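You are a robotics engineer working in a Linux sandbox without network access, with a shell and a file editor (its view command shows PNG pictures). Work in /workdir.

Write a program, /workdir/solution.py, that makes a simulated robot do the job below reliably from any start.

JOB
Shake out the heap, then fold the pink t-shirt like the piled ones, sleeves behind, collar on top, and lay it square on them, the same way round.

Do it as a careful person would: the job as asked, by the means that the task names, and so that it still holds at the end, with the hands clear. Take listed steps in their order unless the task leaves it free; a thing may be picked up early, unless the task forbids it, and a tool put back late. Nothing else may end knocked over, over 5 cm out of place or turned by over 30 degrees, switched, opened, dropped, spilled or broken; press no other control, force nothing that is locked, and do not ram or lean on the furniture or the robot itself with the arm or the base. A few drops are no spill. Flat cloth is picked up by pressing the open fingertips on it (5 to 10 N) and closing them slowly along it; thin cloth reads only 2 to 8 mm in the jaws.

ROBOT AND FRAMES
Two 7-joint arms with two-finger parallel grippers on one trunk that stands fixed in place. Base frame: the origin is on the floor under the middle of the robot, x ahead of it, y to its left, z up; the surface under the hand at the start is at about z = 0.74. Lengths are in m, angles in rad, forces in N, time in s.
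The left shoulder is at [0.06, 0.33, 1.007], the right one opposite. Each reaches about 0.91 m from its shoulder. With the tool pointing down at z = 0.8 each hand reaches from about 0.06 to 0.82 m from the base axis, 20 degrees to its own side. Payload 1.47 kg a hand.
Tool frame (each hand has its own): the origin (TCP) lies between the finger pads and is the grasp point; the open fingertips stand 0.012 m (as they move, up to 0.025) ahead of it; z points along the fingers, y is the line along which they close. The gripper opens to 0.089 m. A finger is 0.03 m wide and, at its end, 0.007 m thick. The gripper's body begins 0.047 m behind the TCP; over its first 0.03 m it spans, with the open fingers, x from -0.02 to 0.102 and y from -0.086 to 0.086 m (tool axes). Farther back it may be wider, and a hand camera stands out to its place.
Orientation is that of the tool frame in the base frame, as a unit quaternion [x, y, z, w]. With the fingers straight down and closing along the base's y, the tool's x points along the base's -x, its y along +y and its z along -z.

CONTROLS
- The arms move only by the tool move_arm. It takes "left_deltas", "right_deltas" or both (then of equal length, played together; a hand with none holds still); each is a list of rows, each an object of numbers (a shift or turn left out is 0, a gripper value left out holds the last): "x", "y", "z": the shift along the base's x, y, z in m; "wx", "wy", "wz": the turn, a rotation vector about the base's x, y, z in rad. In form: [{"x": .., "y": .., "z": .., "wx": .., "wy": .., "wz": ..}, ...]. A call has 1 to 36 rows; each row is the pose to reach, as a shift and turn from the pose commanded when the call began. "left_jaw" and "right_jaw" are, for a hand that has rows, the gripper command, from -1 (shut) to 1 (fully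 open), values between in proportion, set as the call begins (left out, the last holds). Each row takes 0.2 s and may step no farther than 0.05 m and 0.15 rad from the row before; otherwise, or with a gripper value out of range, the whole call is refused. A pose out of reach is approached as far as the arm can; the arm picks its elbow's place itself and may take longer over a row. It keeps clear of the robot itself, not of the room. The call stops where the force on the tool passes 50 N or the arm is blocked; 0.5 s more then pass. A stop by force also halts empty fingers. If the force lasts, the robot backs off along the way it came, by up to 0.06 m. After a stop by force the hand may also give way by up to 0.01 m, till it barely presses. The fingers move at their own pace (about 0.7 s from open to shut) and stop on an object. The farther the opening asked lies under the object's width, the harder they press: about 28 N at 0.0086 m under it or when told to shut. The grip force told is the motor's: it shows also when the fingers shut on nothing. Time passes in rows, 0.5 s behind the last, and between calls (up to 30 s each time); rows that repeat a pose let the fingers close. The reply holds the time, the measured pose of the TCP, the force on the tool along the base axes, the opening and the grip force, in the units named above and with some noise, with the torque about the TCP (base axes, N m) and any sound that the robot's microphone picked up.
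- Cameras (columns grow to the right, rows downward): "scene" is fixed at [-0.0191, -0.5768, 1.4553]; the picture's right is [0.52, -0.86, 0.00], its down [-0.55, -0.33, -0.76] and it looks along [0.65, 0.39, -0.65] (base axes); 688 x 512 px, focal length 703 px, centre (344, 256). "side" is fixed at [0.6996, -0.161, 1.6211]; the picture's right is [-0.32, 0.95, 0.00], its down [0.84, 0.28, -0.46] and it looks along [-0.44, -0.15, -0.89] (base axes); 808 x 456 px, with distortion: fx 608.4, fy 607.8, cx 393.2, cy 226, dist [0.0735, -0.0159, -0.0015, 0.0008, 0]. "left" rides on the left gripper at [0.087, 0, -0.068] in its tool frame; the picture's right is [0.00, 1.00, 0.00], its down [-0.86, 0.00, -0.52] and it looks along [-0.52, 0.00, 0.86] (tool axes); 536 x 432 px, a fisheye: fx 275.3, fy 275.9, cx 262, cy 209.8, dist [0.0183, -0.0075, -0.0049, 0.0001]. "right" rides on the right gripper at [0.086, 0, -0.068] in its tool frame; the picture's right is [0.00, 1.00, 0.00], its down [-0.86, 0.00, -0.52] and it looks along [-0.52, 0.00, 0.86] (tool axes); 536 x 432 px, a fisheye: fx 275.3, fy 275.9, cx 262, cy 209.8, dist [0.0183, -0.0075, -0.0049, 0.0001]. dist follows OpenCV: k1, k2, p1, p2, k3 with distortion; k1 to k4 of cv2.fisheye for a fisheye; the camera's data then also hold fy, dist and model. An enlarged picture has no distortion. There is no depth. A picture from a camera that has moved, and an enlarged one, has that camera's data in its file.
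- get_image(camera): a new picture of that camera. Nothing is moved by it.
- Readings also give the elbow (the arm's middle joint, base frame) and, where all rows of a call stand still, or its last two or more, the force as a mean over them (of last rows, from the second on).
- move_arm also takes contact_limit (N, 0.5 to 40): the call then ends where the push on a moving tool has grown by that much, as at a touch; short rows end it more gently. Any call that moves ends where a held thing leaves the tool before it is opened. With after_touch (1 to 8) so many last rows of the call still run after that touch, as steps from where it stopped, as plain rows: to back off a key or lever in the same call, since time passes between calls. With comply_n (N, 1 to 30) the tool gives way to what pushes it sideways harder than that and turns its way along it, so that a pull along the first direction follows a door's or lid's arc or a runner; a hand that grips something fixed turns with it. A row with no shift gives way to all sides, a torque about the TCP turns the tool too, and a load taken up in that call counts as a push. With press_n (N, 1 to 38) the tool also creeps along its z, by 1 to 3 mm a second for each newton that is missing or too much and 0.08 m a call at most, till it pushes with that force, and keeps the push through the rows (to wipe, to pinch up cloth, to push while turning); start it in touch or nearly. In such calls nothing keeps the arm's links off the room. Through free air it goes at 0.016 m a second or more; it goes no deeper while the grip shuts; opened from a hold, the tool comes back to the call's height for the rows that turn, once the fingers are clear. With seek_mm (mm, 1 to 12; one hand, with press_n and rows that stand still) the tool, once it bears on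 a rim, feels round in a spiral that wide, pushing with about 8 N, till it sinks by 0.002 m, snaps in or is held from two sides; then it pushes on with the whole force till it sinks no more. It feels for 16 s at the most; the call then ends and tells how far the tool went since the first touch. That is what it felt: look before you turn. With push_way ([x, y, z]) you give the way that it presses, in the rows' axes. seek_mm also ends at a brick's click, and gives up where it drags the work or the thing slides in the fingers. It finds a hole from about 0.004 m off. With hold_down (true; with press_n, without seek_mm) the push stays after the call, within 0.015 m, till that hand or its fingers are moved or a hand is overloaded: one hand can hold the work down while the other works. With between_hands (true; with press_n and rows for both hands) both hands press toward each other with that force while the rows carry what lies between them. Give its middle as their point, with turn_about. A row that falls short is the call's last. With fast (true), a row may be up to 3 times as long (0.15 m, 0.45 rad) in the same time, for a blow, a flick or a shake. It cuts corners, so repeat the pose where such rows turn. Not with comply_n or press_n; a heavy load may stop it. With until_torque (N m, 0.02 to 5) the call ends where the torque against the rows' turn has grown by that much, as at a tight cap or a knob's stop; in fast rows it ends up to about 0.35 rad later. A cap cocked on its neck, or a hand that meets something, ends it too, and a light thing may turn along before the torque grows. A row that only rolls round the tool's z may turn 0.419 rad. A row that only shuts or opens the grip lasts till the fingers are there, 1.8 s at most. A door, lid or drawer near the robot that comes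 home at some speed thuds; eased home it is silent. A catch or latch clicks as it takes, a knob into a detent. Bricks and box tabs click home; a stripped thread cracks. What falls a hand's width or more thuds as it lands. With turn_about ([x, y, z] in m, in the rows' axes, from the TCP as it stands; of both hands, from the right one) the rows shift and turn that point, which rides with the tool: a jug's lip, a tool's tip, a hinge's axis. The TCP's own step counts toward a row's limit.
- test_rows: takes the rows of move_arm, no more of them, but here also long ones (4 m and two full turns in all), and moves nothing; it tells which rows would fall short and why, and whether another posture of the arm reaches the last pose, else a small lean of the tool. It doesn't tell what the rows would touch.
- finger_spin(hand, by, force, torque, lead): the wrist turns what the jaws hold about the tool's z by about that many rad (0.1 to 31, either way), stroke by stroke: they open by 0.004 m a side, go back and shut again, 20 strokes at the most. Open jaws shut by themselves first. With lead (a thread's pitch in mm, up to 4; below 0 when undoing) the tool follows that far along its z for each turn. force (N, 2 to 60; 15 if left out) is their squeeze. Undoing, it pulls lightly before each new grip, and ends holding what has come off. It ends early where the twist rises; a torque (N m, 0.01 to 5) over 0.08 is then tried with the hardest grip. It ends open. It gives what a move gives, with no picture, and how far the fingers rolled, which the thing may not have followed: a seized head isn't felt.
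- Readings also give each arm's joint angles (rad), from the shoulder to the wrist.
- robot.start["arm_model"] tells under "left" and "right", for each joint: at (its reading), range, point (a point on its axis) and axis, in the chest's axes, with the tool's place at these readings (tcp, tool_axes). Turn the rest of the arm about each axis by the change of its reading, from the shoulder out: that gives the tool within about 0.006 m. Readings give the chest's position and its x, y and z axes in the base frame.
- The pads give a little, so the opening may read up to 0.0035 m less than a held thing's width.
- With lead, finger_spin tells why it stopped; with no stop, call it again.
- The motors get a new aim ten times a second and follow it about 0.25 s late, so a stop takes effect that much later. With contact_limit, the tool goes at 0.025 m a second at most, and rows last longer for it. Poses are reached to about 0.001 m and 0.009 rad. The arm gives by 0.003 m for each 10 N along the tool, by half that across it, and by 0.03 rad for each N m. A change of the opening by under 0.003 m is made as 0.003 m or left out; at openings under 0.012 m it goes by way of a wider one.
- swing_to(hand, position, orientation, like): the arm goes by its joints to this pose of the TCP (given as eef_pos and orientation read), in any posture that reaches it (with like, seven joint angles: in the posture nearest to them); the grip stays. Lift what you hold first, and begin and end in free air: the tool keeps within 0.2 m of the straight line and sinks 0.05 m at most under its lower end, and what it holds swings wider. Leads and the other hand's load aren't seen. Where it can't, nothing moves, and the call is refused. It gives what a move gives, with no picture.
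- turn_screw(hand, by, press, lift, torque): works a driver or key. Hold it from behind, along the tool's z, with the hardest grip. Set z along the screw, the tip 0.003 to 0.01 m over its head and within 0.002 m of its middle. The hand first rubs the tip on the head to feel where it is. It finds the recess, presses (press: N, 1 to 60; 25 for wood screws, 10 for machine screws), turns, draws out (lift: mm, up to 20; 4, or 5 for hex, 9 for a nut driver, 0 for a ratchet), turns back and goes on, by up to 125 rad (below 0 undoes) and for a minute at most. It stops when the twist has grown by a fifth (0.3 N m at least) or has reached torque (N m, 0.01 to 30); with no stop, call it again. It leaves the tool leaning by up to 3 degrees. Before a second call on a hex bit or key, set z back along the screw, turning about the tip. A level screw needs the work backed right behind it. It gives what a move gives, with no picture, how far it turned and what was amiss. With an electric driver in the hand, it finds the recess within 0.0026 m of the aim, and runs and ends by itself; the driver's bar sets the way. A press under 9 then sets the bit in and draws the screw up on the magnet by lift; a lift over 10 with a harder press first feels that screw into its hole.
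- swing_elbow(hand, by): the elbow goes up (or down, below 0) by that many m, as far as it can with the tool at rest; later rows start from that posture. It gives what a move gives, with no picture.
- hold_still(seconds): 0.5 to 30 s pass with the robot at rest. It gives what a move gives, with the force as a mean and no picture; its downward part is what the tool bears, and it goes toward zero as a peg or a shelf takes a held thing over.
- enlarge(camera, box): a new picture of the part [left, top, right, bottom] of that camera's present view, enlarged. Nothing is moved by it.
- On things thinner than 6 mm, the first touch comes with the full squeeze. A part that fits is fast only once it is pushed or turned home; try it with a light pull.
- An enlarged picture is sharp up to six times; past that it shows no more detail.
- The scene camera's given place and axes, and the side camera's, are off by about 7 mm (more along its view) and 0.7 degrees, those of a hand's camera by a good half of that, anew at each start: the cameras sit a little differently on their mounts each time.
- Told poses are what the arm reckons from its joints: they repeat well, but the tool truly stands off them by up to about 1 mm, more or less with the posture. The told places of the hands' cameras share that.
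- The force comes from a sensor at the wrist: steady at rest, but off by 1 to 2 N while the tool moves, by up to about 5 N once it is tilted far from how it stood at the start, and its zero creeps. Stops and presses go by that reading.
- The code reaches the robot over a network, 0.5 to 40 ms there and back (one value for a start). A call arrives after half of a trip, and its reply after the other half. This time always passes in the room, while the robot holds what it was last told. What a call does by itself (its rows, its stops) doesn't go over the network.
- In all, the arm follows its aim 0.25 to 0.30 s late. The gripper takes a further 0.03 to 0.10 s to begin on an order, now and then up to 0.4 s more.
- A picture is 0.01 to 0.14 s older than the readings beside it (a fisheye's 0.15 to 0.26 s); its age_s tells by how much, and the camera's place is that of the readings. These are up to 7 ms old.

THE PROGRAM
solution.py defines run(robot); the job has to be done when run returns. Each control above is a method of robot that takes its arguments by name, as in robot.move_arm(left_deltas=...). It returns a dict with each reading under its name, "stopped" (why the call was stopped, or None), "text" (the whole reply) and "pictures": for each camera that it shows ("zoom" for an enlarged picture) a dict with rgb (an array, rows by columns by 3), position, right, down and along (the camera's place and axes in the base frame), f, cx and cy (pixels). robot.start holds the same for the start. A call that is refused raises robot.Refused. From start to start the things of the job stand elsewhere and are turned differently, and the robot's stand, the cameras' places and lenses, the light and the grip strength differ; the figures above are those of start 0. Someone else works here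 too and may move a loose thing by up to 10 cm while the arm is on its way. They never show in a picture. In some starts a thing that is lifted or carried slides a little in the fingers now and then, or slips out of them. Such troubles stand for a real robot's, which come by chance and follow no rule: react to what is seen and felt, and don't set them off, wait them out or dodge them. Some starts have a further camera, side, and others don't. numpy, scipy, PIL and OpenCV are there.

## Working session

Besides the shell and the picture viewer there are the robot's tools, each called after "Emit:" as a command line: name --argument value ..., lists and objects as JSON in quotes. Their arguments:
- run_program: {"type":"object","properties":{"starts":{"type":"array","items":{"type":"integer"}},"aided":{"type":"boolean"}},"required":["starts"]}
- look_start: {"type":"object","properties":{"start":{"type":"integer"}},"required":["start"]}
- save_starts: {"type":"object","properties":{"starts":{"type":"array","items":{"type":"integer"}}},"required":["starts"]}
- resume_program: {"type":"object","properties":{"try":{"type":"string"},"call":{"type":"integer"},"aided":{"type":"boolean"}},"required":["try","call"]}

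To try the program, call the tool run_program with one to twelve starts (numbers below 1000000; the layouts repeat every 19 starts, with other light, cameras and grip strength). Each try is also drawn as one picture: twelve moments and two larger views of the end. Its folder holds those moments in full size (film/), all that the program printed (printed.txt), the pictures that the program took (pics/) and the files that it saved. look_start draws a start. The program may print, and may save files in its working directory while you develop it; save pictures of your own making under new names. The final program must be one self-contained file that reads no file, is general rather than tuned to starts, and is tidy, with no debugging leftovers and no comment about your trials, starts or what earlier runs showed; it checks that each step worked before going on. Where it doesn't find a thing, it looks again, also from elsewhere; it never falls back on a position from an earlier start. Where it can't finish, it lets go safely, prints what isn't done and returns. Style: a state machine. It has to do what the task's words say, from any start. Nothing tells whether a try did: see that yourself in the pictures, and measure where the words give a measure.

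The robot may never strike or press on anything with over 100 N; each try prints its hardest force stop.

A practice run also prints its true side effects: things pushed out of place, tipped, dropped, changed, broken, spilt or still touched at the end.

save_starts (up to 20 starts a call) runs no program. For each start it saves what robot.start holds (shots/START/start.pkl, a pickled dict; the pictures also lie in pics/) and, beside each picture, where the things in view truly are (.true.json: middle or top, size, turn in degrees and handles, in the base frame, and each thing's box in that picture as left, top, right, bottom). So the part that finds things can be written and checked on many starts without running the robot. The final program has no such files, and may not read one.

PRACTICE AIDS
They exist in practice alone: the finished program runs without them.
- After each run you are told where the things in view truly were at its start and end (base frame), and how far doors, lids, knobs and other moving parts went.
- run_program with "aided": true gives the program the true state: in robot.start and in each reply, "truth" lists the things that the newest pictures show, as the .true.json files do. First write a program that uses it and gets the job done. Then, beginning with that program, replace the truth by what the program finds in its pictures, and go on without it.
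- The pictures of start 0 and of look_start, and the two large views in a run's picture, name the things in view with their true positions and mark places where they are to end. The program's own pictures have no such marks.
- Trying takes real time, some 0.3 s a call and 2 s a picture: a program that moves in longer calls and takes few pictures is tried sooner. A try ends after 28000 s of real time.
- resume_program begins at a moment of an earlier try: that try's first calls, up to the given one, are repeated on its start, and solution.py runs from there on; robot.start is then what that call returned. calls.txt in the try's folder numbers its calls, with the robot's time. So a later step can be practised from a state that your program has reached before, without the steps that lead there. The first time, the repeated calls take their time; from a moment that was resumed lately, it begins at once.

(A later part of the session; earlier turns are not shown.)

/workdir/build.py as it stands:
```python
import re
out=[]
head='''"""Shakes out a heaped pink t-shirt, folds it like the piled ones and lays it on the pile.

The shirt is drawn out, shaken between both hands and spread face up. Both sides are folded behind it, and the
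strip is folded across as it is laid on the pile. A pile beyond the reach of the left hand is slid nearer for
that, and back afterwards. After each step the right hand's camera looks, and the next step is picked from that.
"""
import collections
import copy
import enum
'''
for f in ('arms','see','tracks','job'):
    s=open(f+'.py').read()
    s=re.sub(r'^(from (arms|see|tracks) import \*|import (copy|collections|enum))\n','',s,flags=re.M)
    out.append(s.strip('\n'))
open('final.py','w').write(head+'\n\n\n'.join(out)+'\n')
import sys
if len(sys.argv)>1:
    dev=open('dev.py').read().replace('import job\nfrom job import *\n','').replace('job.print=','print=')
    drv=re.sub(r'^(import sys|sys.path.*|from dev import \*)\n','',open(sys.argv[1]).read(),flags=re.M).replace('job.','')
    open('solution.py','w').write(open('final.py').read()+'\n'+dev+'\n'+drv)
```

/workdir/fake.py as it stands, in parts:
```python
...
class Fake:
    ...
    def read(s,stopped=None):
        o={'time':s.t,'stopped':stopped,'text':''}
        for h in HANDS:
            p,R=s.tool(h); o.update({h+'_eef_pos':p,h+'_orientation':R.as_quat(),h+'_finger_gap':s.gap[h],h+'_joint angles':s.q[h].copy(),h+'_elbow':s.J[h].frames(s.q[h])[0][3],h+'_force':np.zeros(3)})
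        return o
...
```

View /workdir/v/a.jpg

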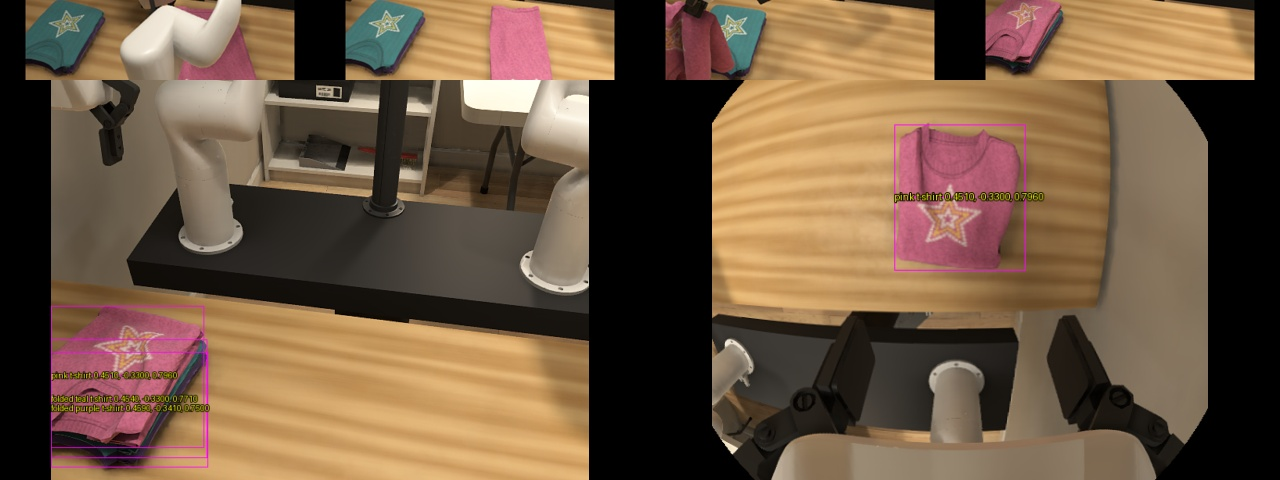

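```bash
cd /workdir; python build.py; python - <<'E'
import ast,re,collections
s=open('final.py').read(); t=ast.parse(s)
words=collections.Counter(re.findall(r'\w+',s))
defs=[n.name for n in ast.walk(t) if isinstance(n,(ast.FunctionDef,ast.ClassDef))]+[n.id for n in ast.walk(t) if isinstance(n,ast.Name) and isinstance(n.ctx,ast.Store)]+[n.attr for n in ast.walk(t) if isinstance(n,ast.Attribute) and isinstance(n.ctx,ast.Store)]
print('once:',sorted({d for d in defs if words[d]==1}))
print('long:',[(i+1,len(l)) for i,l in enumerate(s.split('\n')) if len(l)>120], len(s.split('\n')))
E
sed -n 1,22p final.py; grep -n "#" final.py | cut -c1-150 | sed -n 12,60p
```

```text
once: ['assess', 'draw_out', 'fetch_pile', 'fold_side', 'shake_out', 'survey']
long: [(321, 122), (924, 124), (1071, 123), (1259, 123), (1429, 122)] 1484
"""Shakes out a heaped pink t-shirt, folds it like the piled ones and lays it on the pile.

The shirt is drawn out, shaken between both hands and spread face up. Both sides are folded behind it, and the
strip is folded across as it is laid on the pile. A pile beyond the reach of the left hand is slid nearer for
that, and back afterwards. After each step the right hand's camera looks, and the next step is picked from that.
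"""
import collections
import copy
import enum
import itertools
import math

import cv2
import numpy as np
from scipy import ndimage
from scipy.spatial.transform import Rotation

HANDS = ("left", "right")
OTHER = {"left": "right", "right": "left"}
SHOULDER = {"left": np.array([0.06, 0.33, 1.007]), "right": np.array([0.06, -0.33, 1.007])}
TABLE_Z = 0.74
TIP = 0.025                 # the shut fingertips stand this far ahead of the TCP
170:# ---------------------------------------------------------------- planning
315:# ---------------------------------------------------------------- moving
394:        self.trail = []             # the high stations through which the cloth was last carried, the latest first
395:        self.misses = 0             # pinches that have come up empty since the last good one
580:# ---------------------------------------------------------------- seeing
786:# ---------------------------------------------------------------- tracks
789:STRIP_INSET = 0.0115        # the strip's edges lie this far inside the pile's, as it opens while it hangs
790:UNROLL = 0.012              # the first side fold rolls outward by this much while the second is made
791:SECOND_FOLD = (-0.015, 0.002)             # the second is pinched off the wanted edge by this line in s
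792:FOLD_DRIFT = 0.003          # and both come to lie this far to the left of where they are pinched
793:END_SHIFT = 0.017           # the cross fold is let go this far inside the pile's edge
794:GRIP = 0.049                # and is pinched this far from the middle on both sides, over the flaps
795:SLACK, STRETCH = 0.005, 0.013             # each hand yields while it hangs, and draws it smooth as it lands
796:STACK_TILTS = (0.3, 0.0, -0.2)            # how the fingers may lean, tips toward the collar, to let it go
797:# How the fingers may lean, along their way and aside: to slide the bare pile, to slide it without touching
798:# the shirt on top, and to reach behind a far pile.
932:# ---------------------------------------------------------------- the job
936:MOST_PACKETS = 5            # so many times the shirt may be folded onto the pile till it lies neatly
937:SPARE = 0.003               # all but the last two times it must be this far within the limits
948:        self.home = None            # where the pile belongs
949:        self.fetched = False        # whether the pile has been slid away from there
950:        self.dock = None            # where it is to stand while it is loaded
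951:        self.places = None          # where the shirt may be spread, the best first
952:        self.packet = None          # the box of the shirt, once it lies neatly on the pile
953:        self.fault = None           # what was not neat about it at the last check
954:        self.expected = None        # where to look for the shirt first
955:        self.cloth = None           # the shirt as it was last seen
957:        self.flat = False           # whether it has been spread by its hem and since then only been folded
958:        self.shakes = 0             # shakes since the shirt was last drawn out
959:        self.spreads = 0            # spreads since it was last shaken
960:        self.packets = 0            # how often it has been folded onto the pile
961:        self.inset = STRIP_INSET    # corrected after each packet that is taken off again
962:        self.held = None            # the ends of the last shake
979:    # ------------------------------------------------------------ looking
1033:            self.room.pile = before         # a part of it is hidden
1058:    # ------------------------------------------------------------ planning
1189:    # ------------------------------------------------------------ states
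1442:    # ------------------------------------------------------------ ending
```

```bash
cd /workdir; python build.py; wc -l final.py; cat final.py | sed -n 1,520p
```

```text
1483 final.py
"""Shakes out a heaped pink t-shirt, folds it like the piled ones and lays it on the pile.

The shirt is drawn out, shaken between both hands and spread face up. Both sides are folded behind it, and the
strip is folded across as it is laid on the pile. A pile beyond the reach of the left hand is slid nearer for
that, and back afterwards. After each step the right hand's camera looks, and the next step is picked from that.
"""
import collections
import copy
import enum
import itertools
import math

import cv2
import numpy as np
from scipy import ndimage
from scipy.spatial.transform import Rotation

HANDS = ("left", "right")
OTHER = {"left": "right", "right": "left"}
SHOULDER = {"left": np.array([0.06, 0.33, 1.007]), "right": np.array([0.06, -0.33, 1.007])}
TABLE_Z = 0.74
TIP = 0.025                 # the shut fingertips stand this far ahead of the TCP
FULL_GAP = 0.0888
FINGER_WIDTH = 0.03
CAMERA = (0.087, 0, -0.093)               # a hand's camera, in tool axes from the fingertips
UPPER_ARM, FOREARM = 0.2977, 0.351
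REACH = 0.628               # shoulder to wrist, a little short of the stretched arm
CLEAR = 0.012               # least room between the two arms
BODY_X, BODY_Z = 0.125, 1.07              # the front and the top of the arms' bases
ELBOW_ROOM = 0.115          # the elbow's housing reaches this far to the right of its joint

# Balls that enclose a hand, in tool axes from the fingertips: x, y, z, radius.
HAND_BALLS = np.array([
    [0, 0, -0.03, 0.026], [0, 0.035, -0.075, 0.028], [0, -0.035, -0.075, 0.028],
    [0, 0.025, -0.125, 0.045], [0, -0.025, -0.125, 0.045], [0.087, 0, -0.093, 0.027],
    [0.06, 0, -0.125, 0.02], [-0.04, 0, -0.125, 0.025], [0, 0, -0.17, 0.052],
    [0, 0, -0.22, 0.056], [0, 0, -0.275, 0.056]])
ELBOW = len(HAND_BALLS) + 5
RADII = np.r_[HAND_BALLS[:, 3], 0.07, 0.07, 0.075, 0.075, 0.08, 0.08, 0.08, 0.08, 0.085, 0.075]
LEANS = np.array([(x, y) for x in np.arange(-10, 11) for y in np.arange(-10, 11)
                  if math.hypot(x, y) <= 10.5]) * 0.15


class Trouble(Exception):
    """A step did not work; the state machine lets go and looks again."""


# ---------------------------------------------------------------- geometry
# A pose is [x, y, z, lean x, lean y, spin]: the place of the fingertips, the way and angle
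# by which the fingers point off the vertical, and the heading of the camera's side.
# A station is a dict of poses by hand; a track is one hand's list of wished poses.

def wrap(angle):
    return (angle + np.pi) % (2 * np.pi) - np.pi


def unit(angle):
    return np.array([math.cos(angle), math.sin(angle)])


def heading(v):
    return math.atan2(v[1], v[0])


def norm(v):
    return float(np.linalg.norm(v))


def normed(v):
    return np.asarray(v) / max(norm(v), 1e-9)


def across(v):
    return np.array([-v[1], v[0]])


def bearing(hand, point):
    return heading(np.asarray(point)[:2] - SHOULDER[hand][:2])


def distance_from(hand, point):
    return norm(np.asarray(point)[:2] - SHOULDER[hand][:2])


def tilt_of(lean):
    lean = np.asarray(lean)
    return Rotation.from_rotvec(np.stack([lean[..., 1], -lean[..., 0], 0 * lean[..., 0]], -1))


def rotation_of(pose):
    spin = pose[..., 5]
    upright = Rotation.from_quat(np.stack([np.cos(spin / 2), np.sin(spin / 2), 0 * spin, 0 * spin], -1))
    return tilt_of(pose[..., 3:5]) * upright


def tcp_of(pose):
    return pose[..., :3] - rotation_of(pose).apply([0, 0, TIP])


def pose_at(point, height, spin=0.0, lean=(0, 0)):
    return np.r_[point[:2], TABLE_Z + height, lean, spin]


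def shifted(pose, by):
    return pose + np.r_[by, 0, 0, 0]


def raised(station, by):
    return {hand: shifted(pose, (0, 0, by)) for hand, pose in station.items()}


def backed(station, height):
    """The station drawn back along the fingers till it is that much higher."""
    tools = {hand: rotation_of(pose).apply([0, 0, 1.0]) for hand, pose in station.items()}
    return {hand: shifted(pose, height * tools[hand] / tools[hand][2]) for hand, pose in station.items()}


def widened(station, by):
    """The station with its two hands that much farther apart."""
    return {hand: shifted(pose, np.r_[by / 2 * normed((pose - station[OTHER[hand]])[:2]), 0])
            for hand, pose in station.items()}


def middle_of(station):
    return np.mean([pose[:2] for pose in station.values()], axis=0)


def span_of(station):
    return norm((station["left"] - station["right"])[:2]) if len(station) == 2 else np.inf


class Box:
    """A level rectangle. Places on it are (s, t): from its middle along its way and to the left."""

    def __init__(self, middle, way, length, width):
        self.middle, self.way, self.length, self.width = np.asarray(middle), way, length, width

    def at(self, s, t=0.0):
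        return self.middle + s * self.way + t * across(self.way)

    def local(self, points):
        return (points - self.middle) @ self.way, (points - self.middle) @ across(self.way)

    def distance(self, points):
        s, t = self.local(points)
        return np.hypot(np.maximum(np.abs(s) - self.length / 2, 0), np.maximum(np.abs(t) - self.width / 2, 0))

    def corners(self):
        signs = np.array([[1, 1], [1, -1], [-1, -1], [-1, 1]]) / 2
        return self.middle + signs @ np.array([self.length * self.way, self.width * across(self.way)])

    def gap_to(self, other):
        return min(a.distance(np.vstack([b.corners(), b.middle])).min() for a, b in ((self, other), (other, self)))

    def slid(self, side, length, turn):
        """The box after an arc that sets out by the angle side off its way."""
        start = heading(self.way)
        chord = length * np.sinc(turn / (2 * np.pi)) * unit(start + side + turn / 2)
        return Box(self.middle + chord, unit(start + turn), self.length, self.width)

    def carried(self, before, after):
        """The box after it has gone along with another."""
        turn = heading(after.way) - heading(before.way)
        return Box(after.at(*before.local(self.middle)), unit(heading(self.way) + turn), self.length, self.width)

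    def offset_from(self, other):
        return norm(self.middle - other.middle) + 0.1 * norm(self.way - other.way)


# ---------------------------------------------------------------- planning

def arm_balls(hand, poses):
    """Balls round hand and arm, elbow up, and the stretch from shoulder to wrist, for each pose."""
    axes = rotation_of(poses).as_matrix()
    centres = poses[:, None, :3] + np.einsum("nij,mj->nmi", axes, HAND_BALLS[:, :3])
    tool = axes[:, :, 2]
    top = poses[:, :3] - (0.247 + TIP) * tool - SHOULDER[hand]
    offset = np.cross(tool, np.cross([0, 0, 1.0], top))
    wrist = top - 0.076 * offset / np.linalg.norm(offset, axis=1, keepdims=True)
    stretch = np.linalg.norm(wrist, axis=1, keepdims=True)
    line = wrist / stretch
    span = np.minimum(stretch, UPPER_ARM + FOREARM)
    foot = (UPPER_ARM ** 2 - FOREARM ** 2 + span ** 2) / (2 * span)
    upward = np.array([0, 0, 1.0]) - line * line[:, 2:]
    upward /= np.linalg.norm(upward, axis=1, keepdims=True)
    elbow = foot * line + np.sqrt(np.maximum(UPPER_ARM ** 2 - foot ** 2, 0)) * upward
    links = [wrist + (elbow - wrist) * k for k in np.linspace(0, 1, 6)] + [elbow * k for k in (0.7, 0.35, 0)]
    links.append(elbow * 0 + [0, 0, -0.12])
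    centres = np.concatenate([centres, np.stack(links, 1) + SHOULDER[hand]], 1)
    return centres, stretch[:, 0]


def room_between(left, right):
    """Least distance between the arms' balls; the leading axes broadcast."""
    square = ((left ** 2).sum(-1)[..., :, None] + (right ** 2).sum(-1)[..., None, :]
              - 2 * left @ np.swapaxes(right, -1, -2))
    return (np.sqrt(np.maximum(square, 0)) - RADII[:, None] - RADII).min((-1, -2))


def off_body(centres):
    """How far the hand's balls keep off the robot's body."""
    beyond = np.maximum(centres[..., :len(HAND_BALLS), ::2] - [BODY_X, BODY_Z], 0)
    return (np.linalg.norm(beyond, axis=-1) - HAND_BALLS[:, 3]).min(-1)


def best_first(options):
    return sorted(options, key=lambda option: option[0])


def wound(hand, track):
    """The track with its spins wound to the middle of the last joint's range, and what that costs."""
    off = track[:, 5] - np.array([bearing(hand, pose) for pose in track])
    turns = round((off.max() + off.min()) / (4 * np.pi)) * 2 * np.pi
    worst = np.abs(off - turns).max()
    if worst > 2.85:
        raise Trouble("the wrist does not turn that far")
    return track - [0, 0, 0, 0, 0, turns], 0.25 * max(worst - 1.5, 0) ** 2


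class Room:
    """What is known of table and pile, and poses that keep clear of them. A wall may stand at the right."""

    def __init__(self):
        self.near, self.right, self.left = 0.2, -np.inf, np.inf
        self.pile, self.pile_height = None, 0.0

    def parks(self):
        return {"left": pose_at((0.36, 0.40), 0.31), "right": pose_at((0.36, max(-0.46, self.right + 0.2)), 0.31)}

    def on_table(self, points, margin):
        x, y = np.atleast_2d(points).T
        return bool(np.all((x > self.near + margin) & (y > self.right + margin) & (y < self.left - margin)))

    def off_wall(self, centres):
        return (centres[..., 1] - RADII).min(-1) - self.right

    def fit(self, hand, poses, mind_pile=True):
        """Which of the poses the arm reaches with nothing but its fingers touching; its balls; its stretch."""
        centres, stretch = arm_balls(hand, poses)
        body, heights = centres[:, 1:], centres[:, 1:, 2] - TABLE_Z
        good = ((stretch < REACH) & (stretch > 0.17) & (self.off_wall(centres) > 0.005) & (off_body(centres) > 0.025)
                & ((heights - RADII[1:]).min(1) > np.minimum(poses[:, 2] - TABLE_Z, 0.05) + 0.012))
        if self.pile and mind_pile:
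            gaps = np.hypot(self.pile.distance(body[..., :2]), np.maximum(heights - self.pile_height, 0))
            good &= (gaps > RADII[1:] - 0.01).all(1)
        return good, centres, stretch

    def lean_options(self, hand, wish, pinching, before, count=45):
        """The fitting leans nearest to the wish. A pinch leans only so that both fingers touch alike."""
        if pinching:
            leans = np.arange(-0.8, 0.81, 0.05)[:, None] * unit(wish[5])
        else:
            leans = wish[3:5] + np.vstack([LEANS, LEANS / 3])
        poses = np.tile(wish, (len(leans), 1))
        poses[:, 3:5] = leans
        good, centres, stretch = self.fit(hand, poses)
        good &= np.hypot(*leans.T) < 1.6
        cost = ((leans - wish[3:5]) ** 2).sum(1) + 200 * np.maximum(stretch - REACH + 0.015, 0) ** 2
        if before:
            cost += 0.3 * ((leans - before[hand][3:5]) ** 2).sum(1)
        order = np.flatnonzero(good)[np.argsort(cost[good])]
        if len(order) == 0:
            raise Trouble("a place is out of reach")
        if len(order) > count:
            order = np.r_[order[:10], order[10:(count - 10) * 8:8]]
        return poses[order], centres[order], cost[order]

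    def settle(self, wishes, pinching=False, before=None):
        """A station at the wished places that is in reach and keeps the arms apart, and its cost."""
        options = {hand: self.lean_options(hand, wish, pinching, before) for hand, wish in wishes.items()}
        if len(options) == 1:
            (hand, (poses, _, cost)), = options.items()
            return {hand: poses[0]}, cost[0]
        (left, left_balls, left_cost), (right, right_balls, right_cost) = (options[hand] for hand in HANDS)
        if room_between(left_balls[0], right_balls[0]) > CLEAR + 0.025:
            return {"left": left[0], "right": right[0]}, left_cost[0] + right_cost[0]
        room = room_between(left_balls[:, None], right_balls[None])
        cost = left_cost[:, None] + right_cost + 600 * np.maximum(CLEAR + 0.025 - room, 0) ** 2
        cost[room < CLEAR + 0.01] = np.inf
        i, j = np.unravel_index(np.argmin(cost), cost.shape)
        if np.isinf(cost[i, j]):
            raise Trouble("the arms would meet")
        return {"left": left[i], "right": right[j]}, cost[i, j]

    def settle_way(self, wishes, before=None):
        way, total = [], 0.0
        for wish in wishes:
            before, cost = self.settle(wish, before=before)
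            way.append(before)
            total += cost
        return way, total / len(way)

    def plan(self, hands, tracks):
        """How the hands pinch at the head of their tracks and follow them: (cost, [above, pinch, ...]) or None."""
        if any(distance_from(hand, pose) > 0.9 for hand, track in zip(hands, tracks) for pose in track):
            return None
        try:
            tracks, costs = zip(*map(wound, hands, tracks))
            wishes = [dict(zip(hands, poses)) for poses in zip(*tracks)]
            pinch, pinch_cost = self.settle(wishes[0], pinching=True)
            above, _ = self.settle(raised(widened(pinch, 0.08) if span_of(pinch) < 0.15 else pinch, 0.09))
            way, way_cost = self.settle_way(wishes[1:], pinch)
        except Trouble:
            return None
        return pinch_cost + way_cost + sum(costs), [above, pinch, *way]

    def plans(self, tracks):
        """The plans for all ways of giving the tracks to the hands and of turning their cameras, the best first."""
        plans = [self.plan(hands, [np.array(track) + [0, 0, 0, 0, 0, flip] for track, flip in zip(tracks, flips)])
                 for hands in itertools.permutations(HANDS, len(tracks))
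                 for flips in itertools.product((0, np.pi), repeat=len(tracks))]
        return best_first(filter(None, plans))


# ---------------------------------------------------------------- moving

def rows_through(stations, step, turn):
    """Evenly paced poses along the stations (an array: station, hand, pose), the first left out."""
    tcps = tcp_of(stations.reshape(-1, 6)).reshape(*stations.shape[:2], 3)
    shifts = np.linalg.norm(np.diff(tcps, axis=0), axis=2)
    turns = np.linalg.norm(np.diff(stations[..., 3:], axis=0), axis=2) * (1 + 0.3 * np.hypot(*stations[..., 3:5].T).max())
    clock = np.r_[0, np.cumsum(np.maximum(shifts / step, turns / turn).max(1) + 1e-6)]
    times = np.linspace(0, clock[-1], math.ceil(clock[-1]) + 1)[1:]
    flat = stations.reshape(len(stations), -1)
    return np.stack([np.interp(times, clock, column) for column in flat.T], 1).reshape(len(times), -1, 6)


def unwound(rotations):
    """Rotation vectors that grow steadily from nothing, also past half a turn."""
    quats = rotations.as_quat()
    before = np.vstack([[0, 0, 0, 1], quats[:-1]])
    quats *= np.cumprod(np.copysign(1, (quats * before).sum(1)))[:, None]
    sines = np.linalg.norm(quats[:, :3], axis=1, keepdims=True) + 1e-12
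    return quats[:, :3] / sines * 2 * np.arctan2(sines, quats[:, 3:])


class Joints:
    """Foretells one arm's postures: its controller follows the tool with the least motion of the joints."""

    def __init__(self, start, hand):
        model, chest = start["arm_model"][hand], np.array(start["chest axes"])
        self.zero, self.ranges = np.array(model["at"]), np.array(model["range"])
        self.points = np.array([*model["point"], model["tcp"]]) @ chest + start["chest position"]
        self.axes = np.array([*model["axis"], *model["tool_axes"]]) @ chest

    def frames(self, angles):
        """The joints' points with the TCP, and their axes with the tool's."""
        points, axes = self.points.copy(), self.axes.copy()
        turns = Rotation.from_rotvec(self.axes[:7] * (angles - self.zero)[:, None]).as_matrix()
        for k in reversed(range(7)):
            points[k:] = (points[k:] - points[k]) @ turns[k].T + points[k]
            axes[k:] = axes[k:] @ turns[k].T
        return points, axes

    def solve(self, angles, pose, twist=None):
        """The nearby posture for the pose; if asked, with the upper arm at that twist."""
        tcp, rotation = tcp_of(pose), rotation_of(pose)
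        for _ in range(2):
            points, axes = self.frames(angles)
            miss = np.r_[tcp - points[7], (rotation * Rotation.from_matrix(axes[7:])).as_rotvec()]
            rates = np.vstack([np.cross(axes[:7], points[7] - points[:7]).T, axes[:7].T])
            if twist is not None:
                miss, rates = np.r_[miss, 0.3 * (twist - angles[2])], np.vstack([rates, 0.3 * np.eye(7)[2]])
            angles = angles + rates.T @ np.linalg.solve(rates @ rates.T + 1e-4 * np.eye(len(miss)), miss)
        return angles

    def following(self, angles, poses):
        """The postures along the poses."""
        return np.array([*itertools.accumulate(poses, self.solve, initial=angles)][1:])

    def elbows(self, postures):
        return np.array([self.frames(angles)[0][3] for angles in postures])

    def allow(self, postures):
        """Whether each posture lies near the one before and within the joints' ranges."""
        return all(np.abs(posture - before).max() < 0.9 and (posture > self.ranges[:, 0] + 0.05).all()
                   and (posture < self.ranges[:, 1] - 0.05).all() for before, posture in zip(postures, postures[1:]))

    def twisting(self, angles, pose, twist):
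        """Postures by which the upper arm comes to that twist with the tool at rest."""
        postures = [angles]
        for step in np.linspace(angles[2], twist, 3 * math.ceil(abs(twist - angles[2]) / 0.5) + 1)[1:]:
            postures.append(self.solve(postures[-1], pose, step))
        return postures[::3]


class Arms:
    """Moves both arms through stations."""

    def __init__(self, robot, room):
        self.robot, self.room = robot, room
        self.readings = dict(robot.start)
        self.joints = {hand: Joints(robot.start, hand) for hand in HANDS}
        self.trail = []             # the high stations through which the cloth was last carried, the latest first
        self.misses = 0             # pinches that have come up empty since the last good one

    def call(self, name, **arguments):
        try:
            reply = getattr(self.robot, name)(**arguments)
        except self.robot.Refused as refusal:
            raise Trouble(f"{name} was refused: {refusal}")
        self.readings.update(reply)
        return reply

    def gap(self, hand):
        return self.readings[hand + "_finger_gap"]

    def holds(self, hand):
        return 0.001 < self.gap(hand) < 0.02

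    def pose(self, hand):
        rotation = Rotation.from_quat(self.readings[hand + "_orientation"])
        tool = rotation.apply([0, 0, 1.0])
        tip = self.readings[hand + "_eef_pos"] + TIP * tool
        lean = normed(tool[:2]) * math.atan2(math.hypot(tool[0], tool[1]), -tool[2])
        spin = heading((tilt_of(lean).inv() * rotation).apply([1.0, 0, 0]))
        last_joint = self.readings[hand + "_joint angles"][6] * (1 if hand == "left" else -1)
        rough = bearing(hand, tip - 0.25 * tool) + last_joint
        return np.r_[tip, lean, rough + wrap(spin - rough)]

    def poses(self, hands=HANDS):
        return {hand: self.pose(hand) for hand in hands}

    def table_of(self, stations):
        """The present poses and the stations as an array; a hand that a station leaves out stays."""
        now, table = self.poses(), []
        for station in [{}, *stations]:
            now = {**now, **station}
            table.append([now[hand] for hand in HANDS])
        return np.array(table)

    def is_clear(self, rows, margin):
        """Whether the rows keep the arms apart and off wall and body, or at least no closer than they are."""
        rows = np.concatenate([self.table_of([]), rows])
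        left, right = (arm_balls(hand, rows[:, i])[0] for i, hand in enumerate(HANDS))
        spares = room_between(left, right) - CLEAR, self.room.off_wall(right), off_body(left), off_body(right)
        return all(spare.min() > min(margin, spare[0] - 0.003) for spare in spares)

    def deltas(self, rows, hands):
        arguments = {}
        for hand in hands:
            now, poses = self.pose(hand), rows[:, HANDS.index(hand)]
            turns = unwound(rotation_of(poses) * rotation_of(now).inv())
            arguments[hand + "_deltas"] = [dict(zip(("x", "y", "z", "wx", "wy", "wz"), map(float, row)))
                                           for row in np.c_[tcp_of(poses) - tcp_of(now), turns]]
        return arguments

    def elbow_cost(self, hand, angles, poses):
        """How far the elbow leaves the upright along the poses and nears the wall, from the posture on."""
        joints, wall = self.joints[hand], self.room.right + ELBOW_ROOM
        postures = joints.following(angles, poses)
        elbows = joints.elbows(postures)
        stray = np.linalg.norm(elbows - arm_balls(hand, poses)[0][:, ELBOW], axis=1).max()
        if elbows[:, 1].min() < min(wall + 0.01, self.readings[hand + "_elbow"][1] - 0.003):
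            return np.inf
        return (max(stray - 0.13, 0) + 5 * max(wall + 0.04 - elbows[:, 1].min(), 0)
                + 0.05 * max(np.abs(postures[:, 2]).max() - 1.2, 0))

    def mind_elbow(self, hand, poses):
        """Twists the arm, if need be, so that its elbow stays up and off the wall along the poses. Tells if it will."""
        joints, pose = self.joints[hand], self.pose(hand)
        angles, upright = np.array(self.readings[hand + "_joint angles"]), arm_balls(hand, pose[None])[0][0, ELBOW]
        options = [(self.elbow_cost(hand, angles, poses) - 0.02, [])]
        for twist in (0, 0.5, -0.5, 1, -1, math.copysign(2.7, angles[2])):
            if best_first(options)[0][0] <= 0:
                break
            postures = joints.twisting(angles, pose, twist)
            elbows = joints.elbows(postures)
            strays = np.linalg.norm(elbows - upright, axis=1)
            if (joints.allow(postures) and strays.max() < max(strays[0] + 0.02, 0.17)
                    and elbows[:, 1].min() > min(self.room.right + ELBOW_ROOM + 0.02, elbows[0, 1] - 0.003)):
                options.append((self.elbow_cost(hand, postures[-1], poses), postures[1:]))
        cost, postures = best_first(options)[0]
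        try:
            for posture in postures:
                self.call("swing_to", hand=hand, position=tcp_of(pose).tolist(),
                          orientation=rotation_of(pose).as_quat().tolist(), like=posture.tolist())
        except Trouble:
            cost = self.elbow_cost(hand, np.array(self.readings[hand + "_joint angles"]), poses)
        return cost < np.inf

    def prepare(self, stations):
        """Whether the arms can go through the stations; sets their elbows for that."""
        rows = rows_through(self.table_of(stations), 0.05, 0.15)
        steps = rows[::-math.ceil(len(rows) / 36)][::-1]
        return (self.is_clear(rows, 0) and all(self.mind_elbow(hand, rows[:, i]) for i, hand in enumerate(HANDS))
                and "fall short" not in self.call("test_rows", **self.deltas(steps, HANDS))["text"])

    def play(self, rows, hands, gaps=None, **options):
        """Plays the rows. Returns whether a wanted touch ended them; other stops are Trouble."""
        if not self.is_clear(rows, -0.008):
            raise Trouble("the way is not clear")
        jaws = {hand + "_jaw": min(2 * gap / FULL_GAP - 1, 1.0) for hand, gap in (gaps or {}).items()}
        for part in np.array_split(rows, math.ceil(len(rows) / 36)):
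            stopped = self.call("move_arm", **self.deltas(part, hands), **jaws, **options)["stopped"]
            if stopped and "contact_limit" in options:
                return True
            if stopped:
                raise Trouble(stopped)
            for hand in hands:
                miss = norm(self.pose(hand)[:3] - part[-1, HANDS.index(hand), :3])
                if miss > 0.02 and "press_n" not in options:
                    raise Trouble(f"the {hand} arm fell short by {miss:.3f} m")
        return False

    def move(self, *stations, step=0.047, turn=0.14, rest=0, **options):
        rows = rows_through(self.table_of(stations), step, turn)
        rows = np.concatenate([rows] + [rows[-1:]] * rest)
        return self.play(rows, [hand for hand in HANDS if any(hand in station for station in stations)], **options)

    def stay(self, hands, count=1, **options):
        self.move(self.poses(hands), rest=count - 1, **options)

    def travel(self, goal, gap=FULL_GAP, rest=0):
        """Takes empty hands to the goal, and one that it leaves out to its parking place.

        Arms that are in each other's way first go back along their trail.
        """
        parks = self.room.parks()
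        gaps, goal = dict.fromkeys(goal, gap), {**parks, **goal}
```

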